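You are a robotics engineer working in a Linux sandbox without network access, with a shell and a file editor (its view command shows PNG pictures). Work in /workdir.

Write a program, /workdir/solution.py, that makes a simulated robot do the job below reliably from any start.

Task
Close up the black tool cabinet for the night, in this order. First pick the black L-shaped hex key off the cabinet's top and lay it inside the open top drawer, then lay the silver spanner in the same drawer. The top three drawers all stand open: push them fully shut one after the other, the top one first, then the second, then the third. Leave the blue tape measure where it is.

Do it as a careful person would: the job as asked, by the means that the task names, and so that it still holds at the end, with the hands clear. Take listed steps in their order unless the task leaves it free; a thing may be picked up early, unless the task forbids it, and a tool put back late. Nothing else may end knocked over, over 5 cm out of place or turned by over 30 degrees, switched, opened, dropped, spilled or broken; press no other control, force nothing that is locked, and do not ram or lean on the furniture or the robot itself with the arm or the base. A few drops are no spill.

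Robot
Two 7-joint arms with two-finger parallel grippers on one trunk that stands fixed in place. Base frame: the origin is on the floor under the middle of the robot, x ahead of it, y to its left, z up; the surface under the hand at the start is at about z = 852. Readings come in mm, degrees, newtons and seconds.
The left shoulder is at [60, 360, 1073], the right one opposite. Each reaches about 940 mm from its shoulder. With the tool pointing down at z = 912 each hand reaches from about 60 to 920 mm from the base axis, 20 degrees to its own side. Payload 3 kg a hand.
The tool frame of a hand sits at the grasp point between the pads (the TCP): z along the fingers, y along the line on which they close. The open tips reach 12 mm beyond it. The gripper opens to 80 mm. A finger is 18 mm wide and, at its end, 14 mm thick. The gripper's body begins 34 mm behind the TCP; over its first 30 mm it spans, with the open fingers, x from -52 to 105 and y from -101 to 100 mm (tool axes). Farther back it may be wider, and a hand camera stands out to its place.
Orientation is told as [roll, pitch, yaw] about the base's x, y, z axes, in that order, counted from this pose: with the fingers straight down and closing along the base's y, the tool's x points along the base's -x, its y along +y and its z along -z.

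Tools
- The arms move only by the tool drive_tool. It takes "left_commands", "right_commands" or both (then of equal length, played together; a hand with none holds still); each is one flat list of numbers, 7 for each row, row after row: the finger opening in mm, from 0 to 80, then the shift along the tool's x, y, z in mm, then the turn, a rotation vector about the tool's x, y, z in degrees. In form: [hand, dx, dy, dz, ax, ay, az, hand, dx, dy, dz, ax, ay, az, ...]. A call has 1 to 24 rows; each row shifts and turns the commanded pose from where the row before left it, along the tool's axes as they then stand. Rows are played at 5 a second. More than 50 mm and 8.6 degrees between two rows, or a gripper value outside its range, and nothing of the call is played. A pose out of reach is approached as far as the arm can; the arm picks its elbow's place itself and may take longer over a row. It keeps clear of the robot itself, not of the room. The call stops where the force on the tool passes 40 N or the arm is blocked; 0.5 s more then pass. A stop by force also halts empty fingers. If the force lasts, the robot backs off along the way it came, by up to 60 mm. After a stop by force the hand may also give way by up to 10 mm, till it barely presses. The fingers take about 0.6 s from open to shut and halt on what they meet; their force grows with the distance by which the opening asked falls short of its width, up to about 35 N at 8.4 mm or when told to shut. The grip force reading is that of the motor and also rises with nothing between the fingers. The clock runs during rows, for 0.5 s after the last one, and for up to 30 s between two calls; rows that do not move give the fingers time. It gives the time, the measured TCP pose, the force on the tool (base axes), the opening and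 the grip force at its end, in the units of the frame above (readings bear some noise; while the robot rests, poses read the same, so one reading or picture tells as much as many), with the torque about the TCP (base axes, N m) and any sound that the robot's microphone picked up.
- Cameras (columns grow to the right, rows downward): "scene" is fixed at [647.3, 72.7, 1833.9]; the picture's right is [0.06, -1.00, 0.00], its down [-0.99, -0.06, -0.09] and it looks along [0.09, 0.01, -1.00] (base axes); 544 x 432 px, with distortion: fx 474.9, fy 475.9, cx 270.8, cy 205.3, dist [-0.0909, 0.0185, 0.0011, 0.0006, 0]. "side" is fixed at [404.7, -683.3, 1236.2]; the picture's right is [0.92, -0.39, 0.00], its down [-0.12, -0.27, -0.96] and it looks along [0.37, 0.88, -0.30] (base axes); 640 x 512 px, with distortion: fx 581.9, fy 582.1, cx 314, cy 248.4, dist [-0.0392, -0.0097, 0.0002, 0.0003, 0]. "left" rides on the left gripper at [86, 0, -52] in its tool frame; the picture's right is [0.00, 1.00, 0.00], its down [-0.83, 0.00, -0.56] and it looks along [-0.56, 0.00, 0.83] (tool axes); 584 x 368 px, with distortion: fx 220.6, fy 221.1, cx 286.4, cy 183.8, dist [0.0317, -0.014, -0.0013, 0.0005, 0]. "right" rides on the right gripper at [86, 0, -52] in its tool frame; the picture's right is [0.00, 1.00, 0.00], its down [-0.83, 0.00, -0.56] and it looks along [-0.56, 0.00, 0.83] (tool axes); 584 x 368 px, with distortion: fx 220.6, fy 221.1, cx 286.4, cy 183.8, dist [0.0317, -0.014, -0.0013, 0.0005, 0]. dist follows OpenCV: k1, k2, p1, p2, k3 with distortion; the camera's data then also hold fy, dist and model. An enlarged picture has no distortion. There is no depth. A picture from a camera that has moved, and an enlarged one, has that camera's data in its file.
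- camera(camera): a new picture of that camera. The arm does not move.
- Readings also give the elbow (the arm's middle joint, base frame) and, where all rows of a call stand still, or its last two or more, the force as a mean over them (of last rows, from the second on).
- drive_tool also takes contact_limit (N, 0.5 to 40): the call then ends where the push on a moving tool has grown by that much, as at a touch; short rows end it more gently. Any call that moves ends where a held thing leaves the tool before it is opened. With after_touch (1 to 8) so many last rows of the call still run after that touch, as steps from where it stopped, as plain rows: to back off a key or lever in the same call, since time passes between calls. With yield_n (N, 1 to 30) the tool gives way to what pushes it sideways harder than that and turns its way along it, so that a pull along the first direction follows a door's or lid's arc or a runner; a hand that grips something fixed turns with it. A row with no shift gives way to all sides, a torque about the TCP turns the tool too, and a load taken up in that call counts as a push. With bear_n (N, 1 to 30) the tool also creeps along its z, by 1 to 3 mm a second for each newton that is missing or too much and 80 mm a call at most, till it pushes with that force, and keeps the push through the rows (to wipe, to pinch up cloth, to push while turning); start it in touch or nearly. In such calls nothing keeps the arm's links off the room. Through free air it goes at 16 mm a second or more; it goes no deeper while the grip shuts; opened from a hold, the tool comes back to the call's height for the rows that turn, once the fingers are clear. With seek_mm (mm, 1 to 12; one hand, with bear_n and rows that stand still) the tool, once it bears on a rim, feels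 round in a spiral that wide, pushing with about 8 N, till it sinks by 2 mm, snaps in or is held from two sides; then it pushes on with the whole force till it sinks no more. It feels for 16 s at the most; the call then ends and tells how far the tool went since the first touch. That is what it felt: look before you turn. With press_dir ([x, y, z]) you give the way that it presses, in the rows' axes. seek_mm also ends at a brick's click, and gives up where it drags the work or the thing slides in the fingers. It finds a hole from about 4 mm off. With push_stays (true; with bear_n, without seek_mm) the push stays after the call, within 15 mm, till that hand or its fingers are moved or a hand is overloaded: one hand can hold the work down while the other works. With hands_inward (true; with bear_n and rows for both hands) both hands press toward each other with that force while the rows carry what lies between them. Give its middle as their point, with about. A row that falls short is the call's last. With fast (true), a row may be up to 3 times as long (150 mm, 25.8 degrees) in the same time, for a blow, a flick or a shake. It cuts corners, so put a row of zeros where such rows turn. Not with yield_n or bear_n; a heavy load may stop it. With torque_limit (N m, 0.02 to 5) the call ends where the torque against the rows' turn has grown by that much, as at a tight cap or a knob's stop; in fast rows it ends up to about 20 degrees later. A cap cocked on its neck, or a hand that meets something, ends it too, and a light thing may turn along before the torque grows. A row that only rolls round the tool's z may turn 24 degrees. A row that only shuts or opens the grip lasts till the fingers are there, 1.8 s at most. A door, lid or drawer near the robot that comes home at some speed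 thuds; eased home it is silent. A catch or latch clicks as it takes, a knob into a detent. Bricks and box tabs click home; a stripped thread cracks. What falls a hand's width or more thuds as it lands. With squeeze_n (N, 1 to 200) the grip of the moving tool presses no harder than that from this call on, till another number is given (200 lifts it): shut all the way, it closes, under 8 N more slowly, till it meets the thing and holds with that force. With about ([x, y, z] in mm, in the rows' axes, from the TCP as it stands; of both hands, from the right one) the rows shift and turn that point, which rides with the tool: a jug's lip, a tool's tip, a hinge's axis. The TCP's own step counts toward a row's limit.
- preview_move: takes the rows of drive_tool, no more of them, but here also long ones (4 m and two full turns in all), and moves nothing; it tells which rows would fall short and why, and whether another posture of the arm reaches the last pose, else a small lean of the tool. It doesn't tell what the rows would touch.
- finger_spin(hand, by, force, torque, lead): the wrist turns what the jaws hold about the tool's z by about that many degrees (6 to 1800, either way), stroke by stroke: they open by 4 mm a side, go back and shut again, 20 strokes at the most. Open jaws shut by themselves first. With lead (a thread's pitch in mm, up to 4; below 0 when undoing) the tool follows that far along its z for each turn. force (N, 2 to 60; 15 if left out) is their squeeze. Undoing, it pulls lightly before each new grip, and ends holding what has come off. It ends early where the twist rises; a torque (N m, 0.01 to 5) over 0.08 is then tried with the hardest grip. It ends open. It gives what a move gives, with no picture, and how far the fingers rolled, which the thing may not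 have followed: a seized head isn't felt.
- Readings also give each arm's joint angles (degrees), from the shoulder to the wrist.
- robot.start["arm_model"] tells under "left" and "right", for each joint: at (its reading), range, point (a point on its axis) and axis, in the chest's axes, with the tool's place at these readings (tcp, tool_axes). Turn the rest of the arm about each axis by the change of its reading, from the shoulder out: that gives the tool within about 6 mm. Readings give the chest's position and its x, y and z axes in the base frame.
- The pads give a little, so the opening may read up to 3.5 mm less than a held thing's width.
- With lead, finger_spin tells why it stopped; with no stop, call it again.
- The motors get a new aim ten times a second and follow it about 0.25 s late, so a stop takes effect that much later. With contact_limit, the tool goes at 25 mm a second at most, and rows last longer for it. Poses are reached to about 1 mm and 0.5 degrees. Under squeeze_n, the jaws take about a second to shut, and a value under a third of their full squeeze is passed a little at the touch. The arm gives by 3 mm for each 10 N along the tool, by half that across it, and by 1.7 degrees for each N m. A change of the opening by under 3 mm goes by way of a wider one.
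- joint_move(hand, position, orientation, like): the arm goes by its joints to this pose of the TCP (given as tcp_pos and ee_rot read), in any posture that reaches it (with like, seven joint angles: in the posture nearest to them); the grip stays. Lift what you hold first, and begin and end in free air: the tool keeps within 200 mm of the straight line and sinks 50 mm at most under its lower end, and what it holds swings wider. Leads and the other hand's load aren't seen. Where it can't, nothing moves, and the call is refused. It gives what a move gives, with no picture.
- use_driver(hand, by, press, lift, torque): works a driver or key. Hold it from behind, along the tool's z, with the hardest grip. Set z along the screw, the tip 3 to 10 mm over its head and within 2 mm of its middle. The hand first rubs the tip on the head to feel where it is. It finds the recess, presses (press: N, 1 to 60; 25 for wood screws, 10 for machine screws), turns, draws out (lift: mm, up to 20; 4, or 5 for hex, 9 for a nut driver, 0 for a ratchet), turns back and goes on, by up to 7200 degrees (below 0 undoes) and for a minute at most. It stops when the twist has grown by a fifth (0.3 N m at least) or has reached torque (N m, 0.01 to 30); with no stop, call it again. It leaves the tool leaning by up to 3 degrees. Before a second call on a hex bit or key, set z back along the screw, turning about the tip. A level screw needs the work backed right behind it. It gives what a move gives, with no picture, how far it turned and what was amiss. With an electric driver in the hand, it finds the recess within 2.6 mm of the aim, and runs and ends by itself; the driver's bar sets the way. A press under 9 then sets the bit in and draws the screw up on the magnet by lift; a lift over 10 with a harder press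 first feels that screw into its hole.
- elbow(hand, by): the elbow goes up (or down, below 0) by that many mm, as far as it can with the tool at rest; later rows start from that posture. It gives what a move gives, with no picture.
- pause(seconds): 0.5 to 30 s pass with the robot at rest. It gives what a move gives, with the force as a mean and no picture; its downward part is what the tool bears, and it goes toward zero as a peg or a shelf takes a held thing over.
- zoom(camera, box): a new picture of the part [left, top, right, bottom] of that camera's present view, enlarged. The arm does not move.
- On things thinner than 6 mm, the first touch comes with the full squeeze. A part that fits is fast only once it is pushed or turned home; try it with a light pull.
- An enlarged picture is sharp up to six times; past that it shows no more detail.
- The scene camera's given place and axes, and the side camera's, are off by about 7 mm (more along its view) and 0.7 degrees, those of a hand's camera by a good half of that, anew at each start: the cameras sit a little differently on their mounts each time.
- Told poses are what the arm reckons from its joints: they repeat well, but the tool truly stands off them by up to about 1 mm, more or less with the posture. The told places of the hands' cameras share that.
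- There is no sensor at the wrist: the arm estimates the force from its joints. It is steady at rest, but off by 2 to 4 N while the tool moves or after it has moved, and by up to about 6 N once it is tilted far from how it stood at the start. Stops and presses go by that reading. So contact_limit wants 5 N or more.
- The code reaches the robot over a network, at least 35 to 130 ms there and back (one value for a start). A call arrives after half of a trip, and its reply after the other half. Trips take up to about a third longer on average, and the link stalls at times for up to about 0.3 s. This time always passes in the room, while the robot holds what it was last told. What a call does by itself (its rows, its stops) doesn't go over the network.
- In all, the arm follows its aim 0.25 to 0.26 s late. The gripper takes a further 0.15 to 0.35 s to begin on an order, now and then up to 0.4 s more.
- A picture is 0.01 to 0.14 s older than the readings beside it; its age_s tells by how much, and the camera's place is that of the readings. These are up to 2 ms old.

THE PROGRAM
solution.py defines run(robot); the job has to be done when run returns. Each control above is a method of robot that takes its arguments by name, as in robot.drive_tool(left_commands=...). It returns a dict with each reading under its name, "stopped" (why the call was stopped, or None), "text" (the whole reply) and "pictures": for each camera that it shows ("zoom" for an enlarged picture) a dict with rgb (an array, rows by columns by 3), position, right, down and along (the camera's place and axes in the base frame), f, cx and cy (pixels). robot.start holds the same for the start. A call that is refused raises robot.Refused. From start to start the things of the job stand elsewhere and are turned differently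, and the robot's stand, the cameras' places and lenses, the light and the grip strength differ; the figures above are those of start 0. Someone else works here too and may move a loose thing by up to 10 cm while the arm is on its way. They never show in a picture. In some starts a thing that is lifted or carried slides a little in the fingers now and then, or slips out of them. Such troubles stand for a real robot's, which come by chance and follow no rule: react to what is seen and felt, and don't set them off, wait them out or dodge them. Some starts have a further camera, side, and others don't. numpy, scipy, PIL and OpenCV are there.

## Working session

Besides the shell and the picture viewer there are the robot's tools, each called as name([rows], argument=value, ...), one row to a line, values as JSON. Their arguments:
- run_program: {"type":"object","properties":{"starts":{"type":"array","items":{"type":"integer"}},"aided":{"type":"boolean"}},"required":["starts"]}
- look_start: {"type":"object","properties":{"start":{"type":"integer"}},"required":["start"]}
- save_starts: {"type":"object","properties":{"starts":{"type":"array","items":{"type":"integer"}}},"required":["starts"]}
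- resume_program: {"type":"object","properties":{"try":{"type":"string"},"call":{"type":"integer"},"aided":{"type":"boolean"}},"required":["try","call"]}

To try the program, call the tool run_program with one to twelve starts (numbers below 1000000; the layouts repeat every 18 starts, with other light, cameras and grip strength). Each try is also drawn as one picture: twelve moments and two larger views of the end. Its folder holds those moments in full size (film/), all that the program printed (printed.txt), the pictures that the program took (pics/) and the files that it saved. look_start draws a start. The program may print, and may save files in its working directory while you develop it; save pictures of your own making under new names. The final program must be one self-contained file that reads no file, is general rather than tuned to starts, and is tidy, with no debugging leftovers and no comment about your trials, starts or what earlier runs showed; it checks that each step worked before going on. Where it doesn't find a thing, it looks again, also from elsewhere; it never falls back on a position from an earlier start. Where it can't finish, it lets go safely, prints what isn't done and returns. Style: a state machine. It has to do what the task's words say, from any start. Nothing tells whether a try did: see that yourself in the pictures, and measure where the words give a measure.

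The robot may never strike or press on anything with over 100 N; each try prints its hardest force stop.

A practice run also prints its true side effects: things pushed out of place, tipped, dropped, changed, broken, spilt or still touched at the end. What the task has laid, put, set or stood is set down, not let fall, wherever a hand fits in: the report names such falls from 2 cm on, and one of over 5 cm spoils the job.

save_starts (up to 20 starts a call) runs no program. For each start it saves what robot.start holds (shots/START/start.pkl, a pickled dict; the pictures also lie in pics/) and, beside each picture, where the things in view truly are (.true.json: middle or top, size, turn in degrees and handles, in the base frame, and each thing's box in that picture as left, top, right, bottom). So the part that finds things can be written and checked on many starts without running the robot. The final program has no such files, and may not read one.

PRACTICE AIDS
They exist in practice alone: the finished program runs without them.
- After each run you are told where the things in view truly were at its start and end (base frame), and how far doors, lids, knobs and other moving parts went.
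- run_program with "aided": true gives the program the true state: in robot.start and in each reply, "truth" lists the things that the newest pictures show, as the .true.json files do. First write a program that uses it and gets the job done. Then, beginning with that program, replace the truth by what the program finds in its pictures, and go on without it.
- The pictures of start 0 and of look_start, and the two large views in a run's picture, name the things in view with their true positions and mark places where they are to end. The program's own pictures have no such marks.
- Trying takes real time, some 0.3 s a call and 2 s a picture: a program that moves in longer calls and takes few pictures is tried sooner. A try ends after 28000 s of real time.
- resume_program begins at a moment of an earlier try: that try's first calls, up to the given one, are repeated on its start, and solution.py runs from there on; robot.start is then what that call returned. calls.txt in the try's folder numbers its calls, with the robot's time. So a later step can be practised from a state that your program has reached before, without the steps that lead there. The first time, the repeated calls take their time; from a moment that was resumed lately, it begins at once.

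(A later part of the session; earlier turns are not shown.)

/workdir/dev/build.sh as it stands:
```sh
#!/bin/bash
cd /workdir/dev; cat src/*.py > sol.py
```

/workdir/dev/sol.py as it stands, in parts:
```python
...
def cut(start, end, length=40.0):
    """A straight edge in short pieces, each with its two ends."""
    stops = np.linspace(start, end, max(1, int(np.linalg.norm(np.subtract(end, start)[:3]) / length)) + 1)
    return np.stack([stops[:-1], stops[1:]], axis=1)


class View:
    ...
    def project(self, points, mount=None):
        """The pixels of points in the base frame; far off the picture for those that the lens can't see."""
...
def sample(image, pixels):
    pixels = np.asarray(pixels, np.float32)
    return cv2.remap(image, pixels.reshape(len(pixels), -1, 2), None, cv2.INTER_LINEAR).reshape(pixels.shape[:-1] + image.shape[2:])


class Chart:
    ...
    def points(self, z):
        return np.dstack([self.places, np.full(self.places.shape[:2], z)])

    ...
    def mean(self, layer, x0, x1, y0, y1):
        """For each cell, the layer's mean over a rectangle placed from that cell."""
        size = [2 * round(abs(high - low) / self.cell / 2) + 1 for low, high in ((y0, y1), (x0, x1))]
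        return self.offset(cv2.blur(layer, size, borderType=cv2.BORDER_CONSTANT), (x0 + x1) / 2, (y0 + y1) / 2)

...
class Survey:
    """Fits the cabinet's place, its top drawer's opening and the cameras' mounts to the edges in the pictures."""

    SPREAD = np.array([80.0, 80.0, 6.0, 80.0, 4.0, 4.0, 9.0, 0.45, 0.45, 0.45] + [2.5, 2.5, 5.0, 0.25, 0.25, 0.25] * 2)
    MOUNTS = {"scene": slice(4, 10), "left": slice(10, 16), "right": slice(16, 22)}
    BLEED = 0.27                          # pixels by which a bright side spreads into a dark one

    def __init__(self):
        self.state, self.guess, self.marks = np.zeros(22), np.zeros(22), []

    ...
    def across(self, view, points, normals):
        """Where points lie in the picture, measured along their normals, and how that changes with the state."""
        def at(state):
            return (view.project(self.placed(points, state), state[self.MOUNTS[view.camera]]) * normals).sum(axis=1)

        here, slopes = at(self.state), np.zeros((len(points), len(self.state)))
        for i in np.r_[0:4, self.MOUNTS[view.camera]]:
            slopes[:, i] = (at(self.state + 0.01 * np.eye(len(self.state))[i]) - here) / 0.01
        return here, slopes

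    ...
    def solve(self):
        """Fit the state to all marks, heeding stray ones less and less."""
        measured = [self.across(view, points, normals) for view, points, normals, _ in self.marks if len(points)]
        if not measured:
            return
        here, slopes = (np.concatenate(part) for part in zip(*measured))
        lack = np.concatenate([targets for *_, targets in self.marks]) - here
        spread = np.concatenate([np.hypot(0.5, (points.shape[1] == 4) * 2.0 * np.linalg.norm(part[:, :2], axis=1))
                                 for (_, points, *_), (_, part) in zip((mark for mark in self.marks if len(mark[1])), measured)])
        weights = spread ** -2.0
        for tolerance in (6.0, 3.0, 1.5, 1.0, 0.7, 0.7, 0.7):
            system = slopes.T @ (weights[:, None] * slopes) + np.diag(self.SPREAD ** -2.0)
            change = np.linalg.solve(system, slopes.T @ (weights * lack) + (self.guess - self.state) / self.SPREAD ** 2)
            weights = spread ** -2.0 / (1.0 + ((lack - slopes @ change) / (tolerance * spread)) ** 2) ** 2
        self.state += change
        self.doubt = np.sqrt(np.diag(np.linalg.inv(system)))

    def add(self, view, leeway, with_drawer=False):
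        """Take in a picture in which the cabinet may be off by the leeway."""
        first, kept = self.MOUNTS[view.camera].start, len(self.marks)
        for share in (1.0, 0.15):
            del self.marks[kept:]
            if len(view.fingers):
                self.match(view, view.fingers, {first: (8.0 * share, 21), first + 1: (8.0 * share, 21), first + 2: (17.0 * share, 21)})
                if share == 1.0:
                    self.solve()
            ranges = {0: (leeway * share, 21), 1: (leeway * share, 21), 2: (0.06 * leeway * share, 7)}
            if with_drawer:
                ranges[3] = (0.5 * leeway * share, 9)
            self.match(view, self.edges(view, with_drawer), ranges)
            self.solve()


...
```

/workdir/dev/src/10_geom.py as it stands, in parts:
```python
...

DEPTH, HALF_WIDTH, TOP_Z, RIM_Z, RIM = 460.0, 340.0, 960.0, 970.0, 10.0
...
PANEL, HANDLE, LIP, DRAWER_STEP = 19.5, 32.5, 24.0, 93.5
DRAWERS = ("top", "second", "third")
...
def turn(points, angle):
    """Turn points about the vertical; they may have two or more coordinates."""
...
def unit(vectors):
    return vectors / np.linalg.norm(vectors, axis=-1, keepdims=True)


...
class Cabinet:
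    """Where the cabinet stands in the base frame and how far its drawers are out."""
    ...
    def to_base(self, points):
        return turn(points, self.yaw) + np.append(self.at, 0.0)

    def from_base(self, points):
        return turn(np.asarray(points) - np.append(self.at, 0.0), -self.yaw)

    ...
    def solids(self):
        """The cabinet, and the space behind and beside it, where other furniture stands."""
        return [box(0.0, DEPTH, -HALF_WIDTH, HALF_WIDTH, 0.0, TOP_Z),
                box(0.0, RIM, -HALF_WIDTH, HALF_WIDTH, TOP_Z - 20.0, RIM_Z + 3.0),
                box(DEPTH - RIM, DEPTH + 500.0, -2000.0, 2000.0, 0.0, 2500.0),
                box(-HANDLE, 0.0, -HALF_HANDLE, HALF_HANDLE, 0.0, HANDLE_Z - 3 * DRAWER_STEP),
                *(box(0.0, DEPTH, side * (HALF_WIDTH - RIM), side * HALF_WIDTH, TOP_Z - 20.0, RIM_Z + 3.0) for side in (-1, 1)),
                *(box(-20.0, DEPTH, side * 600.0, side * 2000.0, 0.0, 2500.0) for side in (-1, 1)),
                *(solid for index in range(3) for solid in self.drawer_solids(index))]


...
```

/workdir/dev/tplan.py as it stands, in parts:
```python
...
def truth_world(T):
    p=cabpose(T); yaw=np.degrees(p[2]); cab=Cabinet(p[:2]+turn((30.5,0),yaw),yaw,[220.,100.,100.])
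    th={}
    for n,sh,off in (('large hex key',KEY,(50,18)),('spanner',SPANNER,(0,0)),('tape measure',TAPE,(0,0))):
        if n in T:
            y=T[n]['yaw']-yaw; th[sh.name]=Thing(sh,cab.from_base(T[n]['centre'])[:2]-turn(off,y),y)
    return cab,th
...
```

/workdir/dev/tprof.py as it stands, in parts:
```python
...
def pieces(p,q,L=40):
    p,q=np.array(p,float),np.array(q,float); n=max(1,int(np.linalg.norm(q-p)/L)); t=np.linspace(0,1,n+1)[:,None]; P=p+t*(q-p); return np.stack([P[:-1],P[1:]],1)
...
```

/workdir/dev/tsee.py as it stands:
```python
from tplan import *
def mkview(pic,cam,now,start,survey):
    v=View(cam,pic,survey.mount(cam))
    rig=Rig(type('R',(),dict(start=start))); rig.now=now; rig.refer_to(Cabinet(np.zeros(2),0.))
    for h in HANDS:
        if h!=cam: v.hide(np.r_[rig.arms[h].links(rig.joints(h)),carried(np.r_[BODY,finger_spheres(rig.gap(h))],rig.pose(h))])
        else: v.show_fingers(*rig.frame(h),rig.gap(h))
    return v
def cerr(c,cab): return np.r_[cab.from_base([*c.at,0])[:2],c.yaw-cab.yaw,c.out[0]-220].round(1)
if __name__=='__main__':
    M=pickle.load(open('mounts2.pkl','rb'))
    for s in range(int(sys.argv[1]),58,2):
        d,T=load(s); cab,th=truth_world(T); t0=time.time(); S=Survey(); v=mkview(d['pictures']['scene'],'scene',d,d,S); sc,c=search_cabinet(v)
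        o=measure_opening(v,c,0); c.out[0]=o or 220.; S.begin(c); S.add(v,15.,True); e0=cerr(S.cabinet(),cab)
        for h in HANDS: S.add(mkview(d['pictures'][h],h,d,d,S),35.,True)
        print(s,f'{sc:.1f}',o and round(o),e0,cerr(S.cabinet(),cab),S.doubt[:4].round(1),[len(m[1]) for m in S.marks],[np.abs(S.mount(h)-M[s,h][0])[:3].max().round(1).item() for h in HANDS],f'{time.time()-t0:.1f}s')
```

```bash
cd /workdir/dev; sed -i 's/460.0, 340.0, 960.0, 970.0, 10.0/460.0, 340.0, 960.0, 972.0, 10.0/; s/19.5, 32.5, 24.0, 93.5/21.0, 32.5, 24.0, 93.5/; s/RIM_Z + 3.0)/RIM_Z + 1.0)/' src/10_geom.py
cat > src/32_survey.py <<'E'
def measure_opening(view, cabinet, index):
    """How far a drawer is out at most, from where its dark inside ends at the bright handle; None if that is out of sight."""
    eye, z = cabinet.from_base(view.position), HANDLE_Z + 4.0 - index * DRAWER_STEP
    over_a, over_z = (-HANDLE, HANDLE_Z) if index else (0.0, RIM_Z)
    covered = max(0.0, (eye[0] - over_a) * (eye[2] - z) / (eye[2] - over_z) - eye[0])
    outs = np.arange(covered + 12.0, 460.0)
    pixels = view.project(cabinet.to_base(np.stack(np.broadcast_arrays(-outs[:, None], np.arange(-280.0, 281.0, 5.0), z), axis=-1)))
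    seen = sample(view.free, pixels) > 0.99
    light = np.ma.median(np.ma.array(sample(view.grey, pixels) + 8.0, mask=~seen), axis=1).filled(np.nan)
    light[seen.sum(axis=1) < 15] = np.nan
    if light[0] > 2.4 * np.percentile(view.grey + 8.0, 10):
        return outs[0]
    for i in range(len(outs) - 32):
        if np.isnan(light[i:i + 9]).any():
            break
        if light[i + 8] > 1.7 * light[i]:
            return outs[i + np.nanargmax(light[i + 2:i + 31] - light[i:i + 29])] + 1.0 + HANDLE_ROOT
    return None


class Survey:
    """Fits the cabinet's place, its top drawer's opening and the cameras' mounts to the edges in the pictures."""

    SPREAD = np.array([80.0, 80.0, 6.0, 80.0, 4.0, 4.0, 9.0, 0.45, 0.45, 0.45] + [2.5, 2.5, 5.0, 0.25, 0.25, 0.25] * 2)
    MOUNTS = {"scene": slice(4, 10), "left": slice(10, 16), "right": slice(16, 22)}
    BLEED = 0.27                          # pixels by which a bright side spreads into a dark one

    def __init__(self):
        self.state, self.guess, self.doubt, self.marks = np.zeros(22), np.zeros(22), self.SPREAD, []

    def mount(self, camera):
        return self.state[self.MOUNTS[camera]]

    def begin(self, cabinet):
        self.guess[:4] = *cabinet.at, cabinet.yaw, cabinet.out[0]
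        self.state[:], self.marks = self.guess, []

    def cabinet(self):
        return Cabinet(self.state[:2].copy(), self.state[2], [self.state[3], 0.0, 0.0])

    def edges(self, view, with_drawer):
        """The cabinet's edges in sight, in pieces that have their brighter side to the right.

        A point's fourth number tells whether it moves with the drawer, and its fifth whether the edge
        is plain enough to be measured; the others only help to tell the plain ones from their neighbours.
        """
        eye, out, lines = self.cabinet().from_base(view.position), self.state[3], []
        middle = np.array([DEPTH / 2, 0.0, 0.0, 0.0, 0.0])
        for facing in (0.0, 90.0, 180.0, 270.0):
            reach, half = (HALF_WIDTH, DEPTH / 2) if facing % 180.0 else (DEPTH / 2, HALF_WIDTH)
            inside = reach - RIM - turn(eye - middle[:3], -facing)[0]
            band = view.focal[0] * (RIM_Z - TOP_Z) * inside / (inside ** 2 + (eye[2] - TOP_Z) ** 2)
            ridges = [(reach - RIM - 0.7, TOP_Z, -1.0, 1.0), (reach - RIM, RIM_Z - 1.0, 1.0, 0.0)] if band > 2.5 else []
            if inside > 0.0 and facing != 180.0:
                ridges.append((reach - 0.5, RIM_Z - 1.5, 1.0, float(not ridges and view.camera == "scene")))
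            lines += [middle + turn([(x, end * way * (half - 20.0), z, 0.0, plain) for end in (-1, 1)], facing)
                      for x, z, way, plain in ridges]
        inner = -10.0 - max(eye[0], 0.0) * (RIM_Z - WALL_Z) / (eye[2] - RIM_Z)
        if with_drawer and inner > 70.0 - out:
            lines += [[(a, side * HALF_DRAWER, WALL_Z, 0.0, 1.0) for a in (inner, 30.0 - out)[::side]]
                      for side in (-1, 1) if side * eye[1] < HALF_DRAWER - 15.0]
        if with_drawer and inner > 10.0 - out:
            ridges = [(HANDLE_ROOT, PANEL_Z, 1.0), (PANEL - 3.0, PANEL_Z, 0.0)] if eye[0] > PANEL - out else [(HANDLE_ROOT, HANDLE_Z, 1.0)]
            lines += [[(a, b, z, 1.0, plain) for b in (290.0, -290.0)] for a, z, plain in ridges]
        return np.concatenate([cut(*line) for line in lines])

    @staticmethod
    def placed(points, state):
        """Points in the base frame; those of the fingers, which have three numbers, are so already."""
        if points.shape[-1] == 3:
            return points
        return turn(points[..., :3] - points[..., 3:4] * (state[3], 0.0, 0.0), state[2]) + (*state[:2], 0.0)

    def across(self, view, points, normals):
        """Where points lie in the picture, measured along their normals, and how that changes with the state."""
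        def at(state):
            return (view.project(self.placed(points, state), state[self.MOUNTS[view.camera]]) * normals).sum(axis=1)

        here, rates = at(self.state), np.zeros((len(points), len(self.state)))
        for i in np.r_[0:4, self.MOUNTS[view.camera]]:
            rates[:, i] = (at(self.state + 0.01 * np.eye(len(self.state))[i]) - here) / 0.01
        return here, rates

    def match(self, view, pieces, ranges):
        """Mark edges in a picture, near where the best of all changes of the state within the ranges puts them."""
        on_cabinet, ends, rows = pieces.shape[-1] > 3, self.placed(pieces, self.state), np.arange(len(pieces))
        pixels = view.project(ends[:, :1] + np.linspace(0.05, 0.95, 10)[:, None] * np.diff(ends, axis=1))
        runs = pixels[:, -1] - pixels[:, 0]
        normals, offsets = unit(np.c_[-runs[:, 1], runs[:, 0]] + 1e-9), np.arange(-80, 81) / 2
        grid = pixels[:, :, None] + offsets[:, None] * normals[:, None, None]
        profile = cv2.GaussianBlur(sample(view.grey, grid).mean(axis=1), (7, 1), 1.2) + 8.0
        free = cv2.erode(sample(view.free if on_cabinet else np.ones_like(view.free), grid).min(axis=1), np.ones((1, 9))) > 0.99
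        slope = np.gradient(profile, axis=1) * free * (np.linalg.norm(runs, axis=1) > 3.0)[:, None]
        support = cv2.GaussianBlur(np.clip(slope / np.sqrt(profile), -0.2, 1.2).astype(np.float32), (13, 1), 2.0)
        here, rates = self.across(view, pieces.mean(axis=1), normals)
        changes = np.stack(np.meshgrid(*(np.linspace(-reach, reach, count) for reach, count in ranges.values())), axis=-1)
        tried = np.clip(np.round(2.0 * changes.reshape(-1, len(ranges)) @ rates[:, list(ranges)].T).astype(np.int16) + 80, 6, 154)
        window = tried[support[rows, tried].sum(axis=1).argmax()][:, None] + np.arange(-5, 6)
        peak = window[rows, slope[rows[:, None], window].argmax(axis=1)]
        before, top, after = (slope[rows, peak + step] for step in (-1, 0, 1))
        found = (top > 0.035 * profile[rows, peak]) & (top > before) & (top >= after) & (np.minimum(before, after) > 0.0)
        if on_cabinet:
            found &= pieces[:, 0, 4] > 0.5
        target = here + self.BLEED + offsets[peak] + 0.25 * (before - after) / np.minimum(before - 2.0 * top + after, -1e-6)
        spread = np.hypot(0.6, 2.0 * np.linalg.norm(rates[:, :2], axis=1))
        if found.any():
            self.marks.append((view, *(each[found] for each in (pieces.mean(axis=1), normals, target, spread))))

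    def solve(self):
        """Fit the state to all marks, heeding stray ones less and less."""
        if not self.marks:
            return
        here, rates, target, spread = (np.concatenate(part) for part in zip(*((*self.across(*mark[:3]), *mark[3:]) for mark in self.marks)))
        weights = spread ** -2.0
        for tolerance in (6.0, 3.0, 1.5, 1.0, 0.7, 0.7, 0.7):
            system = rates.T @ (weights[:, None] * rates) + np.diag(self.SPREAD ** -2.0)
            change = np.linalg.solve(system, rates.T @ (weights * (target - here)) + (self.guess - self.state) / self.SPREAD ** 2)
            weights = spread ** -2.0 / (1.0 + ((target - here - rates @ change) / (tolerance * spread)) ** 2) ** 2
        self.state += change
        self.doubt = np.sqrt(np.diag(np.linalg.inv(system)))

    def add(self, view, leeway, with_drawer=False):
        """Take in a picture in which the cabinet may be off by the leeway."""
        first, kept = self.MOUNTS[view.camera].start, len(self.marks)
        for share in (1.0, 0.2):
            del self.marks[kept:]
            if len(view.fingers):
                self.match(view, view.fingers, {i: (3.5 * share * max(self.doubt[i], 0.4), 21) for i in range(first, first + 3)})
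                if share == 1.0:
                    self.solve()
            count = 2 * int(np.clip(leeway * share / 3.0, 3.0, 11.0)) + 1
            ranges = {0: (leeway * share, count), 1: (leeway * share, count), 2: (0.06 * leeway * share, 7)}
            if with_drawer:
                ranges[3] = (0.3 * leeway * share, 5)
            if view.camera == "scene":
                ranges[first + 2] = (20.0 * share, 7)
            self.match(view, self.edges(view, with_drawer), ranges)
            self.solve()


E
sed -i 's/^PANEL, HANDLE, LIP, DRAWER_STEP = 21.0, 32.5, 24.0, 93.5/PANEL, HANDLE, HANDLE_ROOT, LIP, DRAWER_STEP = 21.0, 32.5, 3.0, 24.0, 93.5/' src/10_geom.py
sed -i 's/(30.5,0)/(31.,0)/' tplan.py; sed -i 's/S.add(v,15.,True)/S.add(v,20.,True)/' tsee.py
./build.sh; python3 tsee.py 0 > /tmp/a.txt & python3 tsee.py 1 > /tmp/b.txt; wait; cat /tmp/a.txt /tmp/b.txt | cut -d' ' -f1,3- | sed 's/\] \[[0-9, ]*\] .*/]/' | paste - -
```

```text
0 228 [18.2 -2.9 -0.2  9.9] [ 5.2 -1.7 -0.1  6.1] [2.4 1.8 0.1 1.9]	2 223 [-0.8 -5.8 -0.1  9.5] [ 4.  -1.3 -0.1  4.1] [2.6 1.1 0.2 2.1]
4 241 [14.9  1.   0.5 17.8] [-2.5 -1.3  0.1 27.1] [3.9 1.4 0.2 3.6]	6 216 [ 4.1 -3.5 -0.5  2.6] [ 1.8  0.8 -0.1  1.8] [2.1 1.6 0.2 1.5]
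8 231 [ 6.6 -0.8 -0.2 10.5] [ 2.6 -2.6 -0.1  3.4] [2.7 1.7 0.2 2.1]	10 218 [ 5.1 13.7  0.7  2. ] [-0.  -0.7  0.1  0.2] [2.  1.4 0.2 1.7]
12 213 [-13.6  -7.4   0.1 -12.1] [-3.7 -0.5  0.  -2.6] [2.6 1.2 0.2 2.2]	14 208 [-14.   -7.7   0.8 -11.6] [-7.6  0.   0.3 -5.2] [3.9 1.3 0.2 3.2]
16 225 [ 8.7  5.2  0.6 10.5] [ 4.1 -2.2 -0.   4.3] [2.3 0.9 0.1 2. ]	18 230 [ 6.2 -3.2 -0.3  9.4] [ 0.6  1.7 -0.   1. ] [2.4 1.7 0.1 1.5]
20 234 [-12.8  15.1   0.1   7.3] [ 0.5 -1.1 -0.1  2.2] [2.3 1.5 0.3 1.7]	22 230 [ 4.3 -3.3 -0.   9.6] [ 6.9 -1.7  0.2  8. ] [2.6 1.  0.2 1.8]
24 229 [16.  -3.8  0.1  9.4] [ 1.3 -0.4 -0.2  1.9] [1.7 1.7 0.2 2. ]	26 224 [ 9.3 -4.1  0.3 10.1] [ 2.7 -2.7  0.1  3. ] [2.6 1.6 0.2 1.8]
28 226 [-0.1 -6.3 -0.7  8.3] [-11.3 -18.8  -0.7   6.1] [4.1 1.5 0.3 1.8]	30 226 [16.  -5.7 -0.3  4.4] [ 2.1 -2.6 -0.3  2. ] [4.2 1.9 0.3 3.4]
32 222 [-3.8 -0.9  0.8  2.1] [ 1.6 -2.7 -0.   2.5] [2.5 1.2 0.2 1.9]	34 211 [-4.1  2.3 -0.5  2.1] [-0.2 -1.4  0.   1. ] [1.8 0.9 0.1 1.5]
36 222 [-6.3  0.7 -0.2 -6.2] [-0.3 -0.4 -0.   0.1] [2.2 1.6 0.2 1.5]	38 222 [-11.4  10.2   0.5  -0.3] [-2.4 -0.2  0.2 -0.7] [2.4 1.2 0.2 1.9]
40 211 [11.2  0.7 -1.1  2.8] [ 0.5 -0.3 -0.1  1.6] [1.9 0.9 0.1 1.7]	42 221 [ 7.4 -5.1  0.1  2.6] [-1.2  1.   0.  -0.2] [3.4 2.3 0.2 3. ]
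44 233 [18.8 -3.5  0.2 10. ] [2.8 2.3 0.1 3.3] [3.6 2.4 0.2 3.2]	46 224 [19.7 -2.1 -0.  10.3] [ 6.7 -3.  -0.2  7.1] [2.  1.3 0.2 1.7]
48 229 [15.7 -9.9  0.2  4.5] [ 0.9 -2.7 -0.3  2.5] [2.  1.1 0.2 1.6]	50 235 [-1.7 -6.1  0.1  8.2] [ 3.2 -1.5  0.2  5.5] [1.9 0.9 0.2 1.6]
52 222 [-5.8 -4.1  0.  -0.7] [-1.9 -0.9  0.2 -0.7] [1.8 1.1 0.2 1.4]	54 227 [12.2 -7.6  0.5  8.1] [ 6.  -3.7  0.1  5.4] [2.  1.8 0.2 1.7]
56 232 [15.9 -8.8 -0.6 11.9] [ 8.1 -4.1 -0.3  6.9] [2.9 1.5 0.2 2.6]	1 207 [-8.6  7.5 -0.9 -7.2] [-1.3 -0.  -0.2 -0.6] [2.2 0.9 0.2 2.1]
3 237 [  7.1 -14.1   0.3  11.1] [ 8.9 -0.5  0.1 10.1] [2.  1.6 0.2 1.7]	5 230 [-2.1  2.6 -0.8  2. ] [-2.7 -2.2 -0.2 -1.4] [2.5 1.8 0.2 2.1]
7 229 [-0.2 -7.   0.1  1.5] [ 0.2 -1.6  0.1  0.7] [2.2 1.7 0.2 1.8]	9 228 [ 1.4  3.9 -0.4  1.9] [ 1.  -1.1 -0.   1.6] [1.9 1.3 0.2 1.5]
11 220 [ 0.4 -2.9  0.3 -5. ] [-4.6 -1.   0.1 -2.8] [2.3 0.9 0.2 1.8]	13 227 [21.5 -2.1  0.1 17.7] [ 4.1 -0.6 -0.   4.5] [3.  1.5 0.3 2.4]
15 228 [15.  -4.1  0.  10.4] [ 1.7 -0.9 -0.1  2.1] [3.5 1.9 0.2 3. ]	17 227 [-1.2  4.8  0.   2.5] [ 1.7 -1.9  0.1  2. ] [2.2 1.6 0.2 1.4]
19 208 [ -9.8 -13.3  -0.2  -7.8] [-6.2 -0.3  0.  -4.5] [2.2 1.  0.1 1.9]	21 229 [7.1 3.1 0.  9.6] [0.  0.2 0.3 2.1] [2.7 1.1 0.2 2.1]
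23 231 [-0.2 -2.6  0.3  5.6] [-2.9 -1.9  0.  -1.8] [2.2 1.9 0.2 2. ]	25 232 [11.2  0.   0.3  2.8] [2.6 2.  0.2 2.6] [2.2 1.6 0.2 1.5]
27 229 [20.6 -2.3  0.3 10.2] [ 1.  -1.6  0.1  3. ] [2.6 1.4 0.2 2. ]	29 215 [-1.6 -9.7  0.3 -4.4] [ 2.3 -1.9  0.1  3.1] [2.4 0.9 0.1 2.1]
31 227 [  5.9 -11.3  -0.5   9.9] [ 2.8 -0.5 -0.2  3.9] [2.3 1.2 0.2 1.9]	33 216 [ 3.6  7.   0.1 -4.2] [-2.2 -0.7 -0.  -2.9] [4.9 2.1 0.2 4.7]
35 221 [ 5.6 -9.4 -0.3 -0.8] [-3.5 -4.8  0.  -2.3] [2.  1.5 0.2 1.3]	37 236 [12.5 -5.6  0.7 11.6] [ 8.5 -2.1 -0.   8.3] [2.3 1.1 0.2 1.9]
39 228 [13.6 -1.6  0.6  1.5] [ 1.6 -2.9  0.  -0.2] [2.6 1.7 0.2 2.2]	41 230 [-5.2 -5.6 -0.3  1.6] [-0.1 -1.3 -0.   1.3] [2.3 1.8 0.2 1.6]
43 212 [-11.8   6.9   0.6  -0.4] [-0.2 -0.7  0.1  0.3] [2.4 1.8 0.2 1.8]	45 221 [ 1.3 -2.5 -0.2 -1.1] [-3.2 -1.5 -0.2 -1.4] [2.  1.2 0.3 1.4]
47 233 [ 14.  -12.    0.4  10.3] [ 2.3 -1.2 -0.1  3. ] [2.6 1.4 0.2 2.2]	49 218 [-8.3 -4.  -0.3  1.3] [ 0.6 -0.9 -0.1  1.2] [1.6 0.8 0.2 1.4]
51 226 [ 15.8 -10.4   0.4   3.9] [ 2.5 -0.7  0.1  2.6] [2.2 1.  0.2 1.7]	53 229 [  5.3 -16.4  -0.5  -0.1] [-2.5 -4.2 -0.1 -1.8] [3.4 2.1 0.2 2.7]
55 228 [ 9.5  3.7 -0.9  8.2] [ 0.7 -2.9 -0.5  1.4] [3.8 1.7 0.3 2.9]	57 214 [3.2 0.7 0.1 1.8] [-1.1 -0.4  0.1 -0.3] [2.1 1.1 0.2 1.7]
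```

```bash
cd /workdir/dev; ls; ls src; cat build.sh; wc -l src/*; cat src/00_head.py src/10_geom.py
```

```text
build.sh
common.py
exp1.py
m1.png
m2.png
mlib.py
mont.py
mounts.pkl
mounts2.pkl
rect.py
rect2.py
rect3.py
show.py
sol.py
src
summ.py
tdims.py
tdims2.py
tplan.py
tprof.py
tsee.py
00_head.py
10_geom.py
20_plan.py
30_view.py
32_survey.py
40_rig.py
#!/bin/bash
cd /workdir/dev; cat src/*.py > sol.py
   14 src/00_head.py
  287 src/10_geom.py
  308 src/20_plan.py
  139 src/30_view.py
  140 src/32_survey.py
  108 src/40_rig.py
  996 total
"""Lay the hex key and the spanner in the tool cabinet's top drawer, then shut three drawers.

Lengths are in mm and angles in degrees. Plans are made in the cabinet's frame: a runs from the
middle of its face into it, b to the left, z up from the floor. A hand pose is (a, b, z, yaw, pitch):
the fingers always close along a level line, and with a positive pitch the hand's camera is uppermost.
"""
import itertools
from dataclasses import dataclass, field

import cv2
import numpy as np
from scipy.optimize import least_squares, minimize
from scipy.spatial.transform import Rotation

# ---------------------------------------------------------------- the robot and the things

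HANDS = ("left", "right")
SIDE = {"left": 1.0, "right": -1.0}
WRIST_BACK, WRIST_OUT = 207.0, 88.0      # the wrist centre, behind the TCP and off the tool's axis
UPPER_ARM, FOREARM, ELBOW_KINKS = 326.6, 392.8, (14.6, 12.1)
STRETCH = (300.0, 711.0)                 # usable distances from the shoulder to the wrist centre
TWIST = (-190.0, 100.0)                  # usable angles of the last joint
TOOL_DOWN = np.diag([-1.0, 1.0, -1.0])

DEPTH, HALF_WIDTH, TOP_Z, RIM_Z, RIM = 460.0, 340.0, 960.0, 972.0, 10.0
FLOOR_Z, WALL_Z, PANEL_Z, HANDLE_Z = 852.0, 909.0, 930.0, 924.0    # of the top drawer
HALF_DRAWER, HALF_PANEL, HALF_HANDLE = 303.0, 318.0, 295.0
PANEL, HANDLE, HANDLE_ROOT, LIP, DRAWER_STEP = 21.0, 32.5, 3.0, 24.0, 93.5
DRAWERS = ("top", "second", "third")
TRAVEL_Z = 1110.0


@dataclass(frozen=True)
class Shape:
    """A loose thing: rectangles (x0, x1, y0, y1) in its own frame, and where it can be pinched."""
    name: str
    parts: tuple
    height: float
    balance: tuple = (0.0, 0.0)
    holds: tuple = ()                    # (x, y, direction of the bar, its width)


KEY = Shape("hex key", ((-4.5, 104.5, -4.5, 4.5), (-4.5, 4.5, 4.5, 40.5)), 9.0, (37.0, 6.0),
            tuple((x, 0.0, 0.0, 9.0) for x in (24, 34, 44, 56, 68, 80, 92))
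            + ((0.0, 26.0, 90.0, 9.0), (0.0, 32.0, 90.0, 9.0)))
SPANNER = Shape("spanner", ((-65.0, 58.0, -7.0, 7.0), (58.0, 87.0, -15.0, 15.0), (-87.0, -65.0, -11.0, 11.0)),
                9.0, (2.0, 0.0), tuple((x, 0.0, 0.0, 13.0) for x in (-52, -39, -26, -13, 0, 13, 26, 42)))
TAPE = Shape("tape measure", ((-37.0, 37.0, -18.0, 18.0),), 67.0)


def turn(points, angle):
    """Turn points about the vertical; they may have two or more coordinates."""
    points = np.array(points, float)
    c, s = np.cos(np.radians(angle)), np.sin(np.radians(angle))
    x, y = points[..., 0].copy(), points[..., 1].copy()
    points[..., 0], points[..., 1] = c * x - s * y, s * x + c * y
    return points


def wrap(angle):
    return (angle + 180.0) % 360.0 - 180.0


def unit(vectors):
    return vectors / np.linalg.norm(vectors, axis=-1, keepdims=True)


def box(a0, a1, b0, b1, z0, z1):
    """A solid as (middle, half sizes, yaw)."""
    return [(a0 + a1) / 2, (b0 + b1) / 2, (z0 + z1) / 2, abs(a1 - a0) / 2, abs(b1 - b0) / 2, (z1 - z0) / 2, 0.0]


def balls(xs, ys, zs, radius):
    return [(x, y, z, radius) for x in xs for y in ys for z in zs]


def clearance(spheres, solids):
    """The least distance between spheres (x, y, z, radius) and solids; below zero they overlap."""
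    spheres, solids = np.reshape(spheres, (-1, 4)), np.reshape(solids, (-1, 7))
    if not len(solids):
        return np.inf
    offsets = np.abs(turn(spheres[:, None, :3] - solids[:, :3], -solids[:, 6])) - solids[:, 3:6]
    distance = np.linalg.norm(np.maximum(offsets, 0.0), axis=2) + np.minimum(offsets.max(axis=2), 0.0)
    return float((distance - spheres[:, 3:]).min())


@dataclass
class Thing:
    """A shape lying somewhere in the cabinet's frame."""
    shape: Shape
    at: np.ndarray
    yaw: float
    z: float = TOP_Z
    mirror: float = 1.0
    score: float = 0.0

    def spot(self, points):
        return self.at + turn(np.asarray(points, float) * (1.0, self.mirror), self.yaw)

    @property
    def middle(self):
        return self.spot(self.shape.balance)

    def moved(self, pivot, shift, angle):
        return Thing(self.shape, pivot + shift + turn(self.at - pivot, angle), self.yaw + angle, self.z, self.mirror)

    def solids(self):
        half = self.shape.height / 2
        return [[*self.spot(((x0 + x1) / 2, (y0 + y1) / 2)), self.z + half, (x1 - x0) / 2, (y1 - y0) / 2, half, self.yaw]
                for x0, x1, y0, y1 in self.shape.parts]

    def spheres(self):
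        radius = 4.0
        points = self.spot([point for x0, x1, y0, y1 in self.shape.parts for point in itertools.product(
            np.linspace(x0 + radius, x1 - radius, int((x1 - x0) / 8) + 1),
            np.linspace(y0 + radius, y1 - radius, int((y1 - y0) / 8) + 1))])
        return np.c_[points, np.full(len(points), self.z + self.shape.height / 2), np.full(len(points), radius)]


BODY = np.array(
    balls((-10, 10), np.linspace(-92, 92, 15), (-44,), 10.0)
    + balls((-17, 17), np.linspace(-91, 91, 11), (-62, -80, -98), 12.0)
    + balls((-47, -33), (-11, 0, 11), (-49, -62, -75), 5.5)
    + [(94, 0, -66, 20.0), (75, 0, -75, 6.0), (60, 0, -82, 6.0), (45, 0, -88, 6.0)]
    + balls((0,), (0,), (-140, -175, -210, -250), 46.0) + balls((-14, 14), (-66, 66), (-130,), 23.0))


def finger_spheres(opening):
    half = opening / 2
    return np.array([ball for side in (-1, 1) for ball in (
        balls((-7, 0, 7), side * (half + np.array([2, 7, 12])), (10, 4, -2), 2.0)
        + balls((-5, 5), (side * (half + 12),), (-9,), 5.0)
        + balls((-5, 5), (side * (half + 17),), (-18,), 5.5)
        + balls((-5, 5), (side * (half + 20),), (-28,), 6.0))])


def tool_axes(pose):
    """The tool's x, y and z as columns."""
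    cy, sy = np.cos(np.radians(pose[3])), np.sin(np.radians(pose[3]))
    cp, sp = np.cos(np.radians(pose[4])), np.sin(np.radians(pose[4]))
    return np.array([[-cy * cp, -sy, -cy * sp], [-sy * cp, cy, -sy * sp], [sp, 0.0, -cp]])


def carried(spheres, pose):
    """Spheres given in the tool's frame, where they are at a pose."""
    return np.c_[pose[:3] + spheres[:, :3] @ tool_axes(pose).T, spheres[:, 3]]


def in_hand(spheres, pose):
    return np.c_[(spheres[:, :3] - pose[:3]) @ tool_axes(pose), spheres[:, 3]]


def tip_drop(pitch):
    """How far the fingertips' lowest edge hangs under the TCP."""
    return 12.0 * np.cos(np.radians(pitch)) + 9.0 * abs(np.sin(np.radians(pitch)))


def shifted(pose, a=0.0, b=0.0, z=0.0):
    return pose + np.array([a, b, z, 0.0, 0.0])


def backed(pose, distance):
    """The pose drawn back along the fingers."""
    return shifted(pose, *(-distance * tool_axes(pose)[:, 2]))


def between(poses, step, turn_step):
    """The poses on the straight way through the given ones, the first left out."""
    way = []
    for start, end in zip(poses, poses[1:]):
        change = end - start
        count = int(max(1, np.ceil(np.linalg.norm(change[:3]) / step), np.ceil(np.hypot(*change[3:]) / turn_step)))
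        way += [start + change * (i + 1) / count for i in range(count)]
    return way


@dataclass
class Cabinet:
    """Where the cabinet stands in the base frame and how far its drawers are out."""
    at: np.ndarray
    yaw: float
    out: list = field(default_factory=lambda: [0.0, 0.0, 0.0])

    def to_base(self, points):
        return turn(points, self.yaw) + np.append(self.at, 0.0)

    def from_base(self, points):
        return turn(np.asarray(points) - np.append(self.at, 0.0), -self.yaw)

    def drawer_solids(self, index):
        out, down = self.out[index], index * DRAWER_STEP
        return [box(-out, PANEL - out, -HALF_PANEL, HALF_PANEL, PANEL_Z - DRAWER_STEP - down, PANEL_Z - down),
                box(-out - HANDLE, -out, -HALF_HANDLE, HALF_HANDLE, HANDLE_Z - LIP - down, HANDLE_Z - down),
                box(-out, 1.0, -HALF_DRAWER, HALF_DRAWER, FLOOR_Z - 8.0 - down, FLOOR_Z - down),
                *(box(-out, 1.0, side * (HALF_DRAWER - 4.0), side * HALF_DRAWER, FLOOR_Z - down, WALL_Z - down)
                  for side in (-1, 1))]

    def solids(self):
        """The cabinet, and the space behind and beside it, where other furniture stands."""
        return [box(0.0, DEPTH, -HALF_WIDTH, HALF_WIDTH, 0.0, TOP_Z),
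                box(0.0, RIM, -HALF_WIDTH, HALF_WIDTH, TOP_Z - 20.0, RIM_Z + 1.0),
                box(DEPTH - RIM, DEPTH + 500.0, -2000.0, 2000.0, 0.0, 2500.0),
                box(-HANDLE, 0.0, -HALF_HANDLE, HALF_HANDLE, 0.0, HANDLE_Z - 3 * DRAWER_STEP),
                *(box(0.0, DEPTH, side * (HALF_WIDTH - RIM), side * HALF_WIDTH, TOP_Z - 20.0, RIM_Z + 1.0) for side in (-1, 1)),
                *(box(-20.0, DEPTH, side * 600.0, side * 2000.0, 0.0, 2500.0) for side in (-1, 1)),
                *(solid for index in range(3) for solid in self.drawer_solids(index))]


class Arm:
    """One arm's kinematics in the cabinet's frame: quick estimates of its reach, and its full postures."""

    def __init__(self, hand, start, cabinet):
        model, chest = start["arm_model"][hand], np.array(start["chest axes"])
        self.hand, self.side, self.ahead = hand, SIDE[hand], -cabinet.yaw
        self.home, self.limits = np.array(model["at"]), np.array(model["range"])
        self.points = cabinet.from_base(start["chest position"] + np.array([*model["point"], model["tcp"]]) @ chest)
        self.axes = unit(turn(np.array([*model["axis"], *model["tool_axes"]]) @ chest, -cabinet.yaw))
        self.shoulder = self.points[0]

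    def stretch(self, pose):
        along = tool_axes(pose)[:, 2]
        to_shoulder = self.shoulder - pose[:3] + WRIST_BACK * along
        axial = to_shoulder @ along
        return float(np.hypot(axial, np.linalg.norm(to_shoulder - axial * along) - WRIST_OUT))

    def bearing(self, pose):
        a, b, _ = backed(pose, WRIST_BACK)[:3] - self.shoulder
        return self.ahead + wrap(np.degrees(np.arctan2(b, a)) - self.ahead)

    def twist(self, pose):
        return self.side * (pose[3] - self.bearing(pose))

    def unwound(self, pose, twist=sum(TWIST) / 2):
        """The same pose with its yaw counted so that the last joint is nearest to this twist."""
        turns = np.round((twist - self.twist(pose)) / 360.0)
        return pose + np.array([0.0, 0.0, 0.0, 360.0 * self.side * turns, 0.0])

    def allows(self, pose):
        return STRETCH[0] <= self.stretch(pose) <= STRETCH[1] and TWIST[0] <= self.twist(pose) <= TWIST[1]

    def spheres(self, pose):
        """The hand without its fingers, and the wrist."""
        along = tool_axes(pose)[:, 2]
        inward = turn((-1.0, 0.0, 0.0), self.bearing(pose))
        inward = unit(inward - (inward @ along) * along)
        wrist, across = pose[:3] - WRIST_BACK * along + WRIST_OUT * inward, np.cross(along, inward)
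        return np.r_[carried(BODY, pose), [[*(wrist + offset * across), 48.0] for offset in (-45.0, 0.0, 45.0)]]

    def chain(self, joints):
        """A point and the axis of each joint, followed by the TCP and the tool's axes."""
        points, axes = self.points.copy(), self.axes.copy()
        turns = Rotation.from_rotvec(self.axes[:7] * (np.asarray(joints) - self.home)[:, None], degrees=True).as_matrix()
        for i in range(6, -1, -1):
            points[i + 1:] = points[i] + (points[i + 1:] - points[i]) @ turns[i].T
            axes[i + 1:] = axes[i + 1:] @ turns[i].T
        return points, axes

    def links(self, joints):
        """Spheres round the upper arm, the elbow, the forearm and the wrist."""
        points, axes = self.chain(joints)
        back = axes[4] * np.sign(axes[4] @ (points[3] - points[4]))
        return np.array([[*(points[0] + share * (points[2] - points[0])), 72.0] for share in (0.0, 0.33, 0.67, 1.0)]
                        + [[*(points[3] + offset * axes[3]), 62.0] for offset in (-55.0, 55.0)]
                        + [[*(points[4] + distance * back), 62.0] for distance in (130.0, 210.0, 290.0, 370.0)]
                        + [[*(points[4] + distance * back + offset * axes[5]), 50.0]
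                           for distance in (0.0, 90.0) for offset in (-80.0, 0.0, 80.0)])

    def plain_posture(self, pose):
        """Rough joint angles for a pose, with the whole arm in one upright plane."""
        bearing, stretch, along = self.bearing(pose), min(self.stretch(pose), STRETCH[1]), tool_axes(pose)[:, 2]
        outward = turn((1.0, 0.0, 0.0), bearing)
        lean = np.arctan2(along @ outward, -along[2])
        rise = pose[2] + WRIST_BACK * np.cos(lean) - WRIST_OUT * np.sin(lean) - self.shoulder[2]
        slope, at_shoulder, at_wrist = np.degrees([
            np.arcsin(np.clip(rise / stretch, -1.0, 1.0)),
            np.arccos((UPPER_ARM ** 2 + stretch ** 2 - FOREARM ** 2) / (2 * UPPER_ARM * stretch)),
            np.arccos((FOREARM ** 2 + stretch ** 2 - UPPER_ARM ** 2) / (2 * FOREARM * stretch))])
        upper, fore = slope + at_shoulder + ELBOW_KINKS[0], slope - at_wrist - ELBOW_KINKS[1]
        return np.array([self.side * (self.ahead - bearing), 90.0 - upper, 0.0, upper - fore, 0.0,
                         90.0 + fore - np.degrees(lean), self.twist(pose)])

    def posture(self, pose, swivel, seed=None):
        """Joint angles for a pose, with the elbow swung sideways from the top by about swivel; else None."""
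        joints, wanted = self.plain_posture(pose) if seed is None else seed, tool_axes(pose)
        low, high = (self.limits + (4.0, -4.0)).T
        ease = np.diag([0.0, 0.0, 20.0, 0.0, 30.0, 0.0, 0.0])
        for round_ in range(30):
            points, axes = self.chain(joints)
            error = np.r_[pose[:3] - points[7], 300.0 * Rotation.from_matrix(wanted @ axes[7:]).as_rotvec()]
            jacobian = np.r_[np.cross(axes[:7], points[7] - points[:7]).T, 300.0 * axes[:7].T]
            lean = np.r_[np.cross(axes[:3], axes[3])[:, 2], np.zeros(4)]
            wishes = np.r_[100.0 * (np.sin(np.radians(swivel)) - axes[3, 2]), -ease @ np.radians(joints)]
            stiffness = np.diag(np.where((joints <= low) | (joints >= high), 300.0, 50.0))
            step = np.degrees(np.linalg.lstsq(np.r_[3.0 * jacobian, [100.0 * lean], ease, stiffness],
                                              np.r_[3.0 * error, 0.85 ** round_ * wishes, np.zeros(7)], rcond=None)[0])
            joints = np.clip(joints + step * min(1.0, 15.0 / np.abs(step).max()), low, high)
            if np.abs(step).max() < 0.4:
                break
        return joints if np.linalg.norm(error) < 5.0 else None
```

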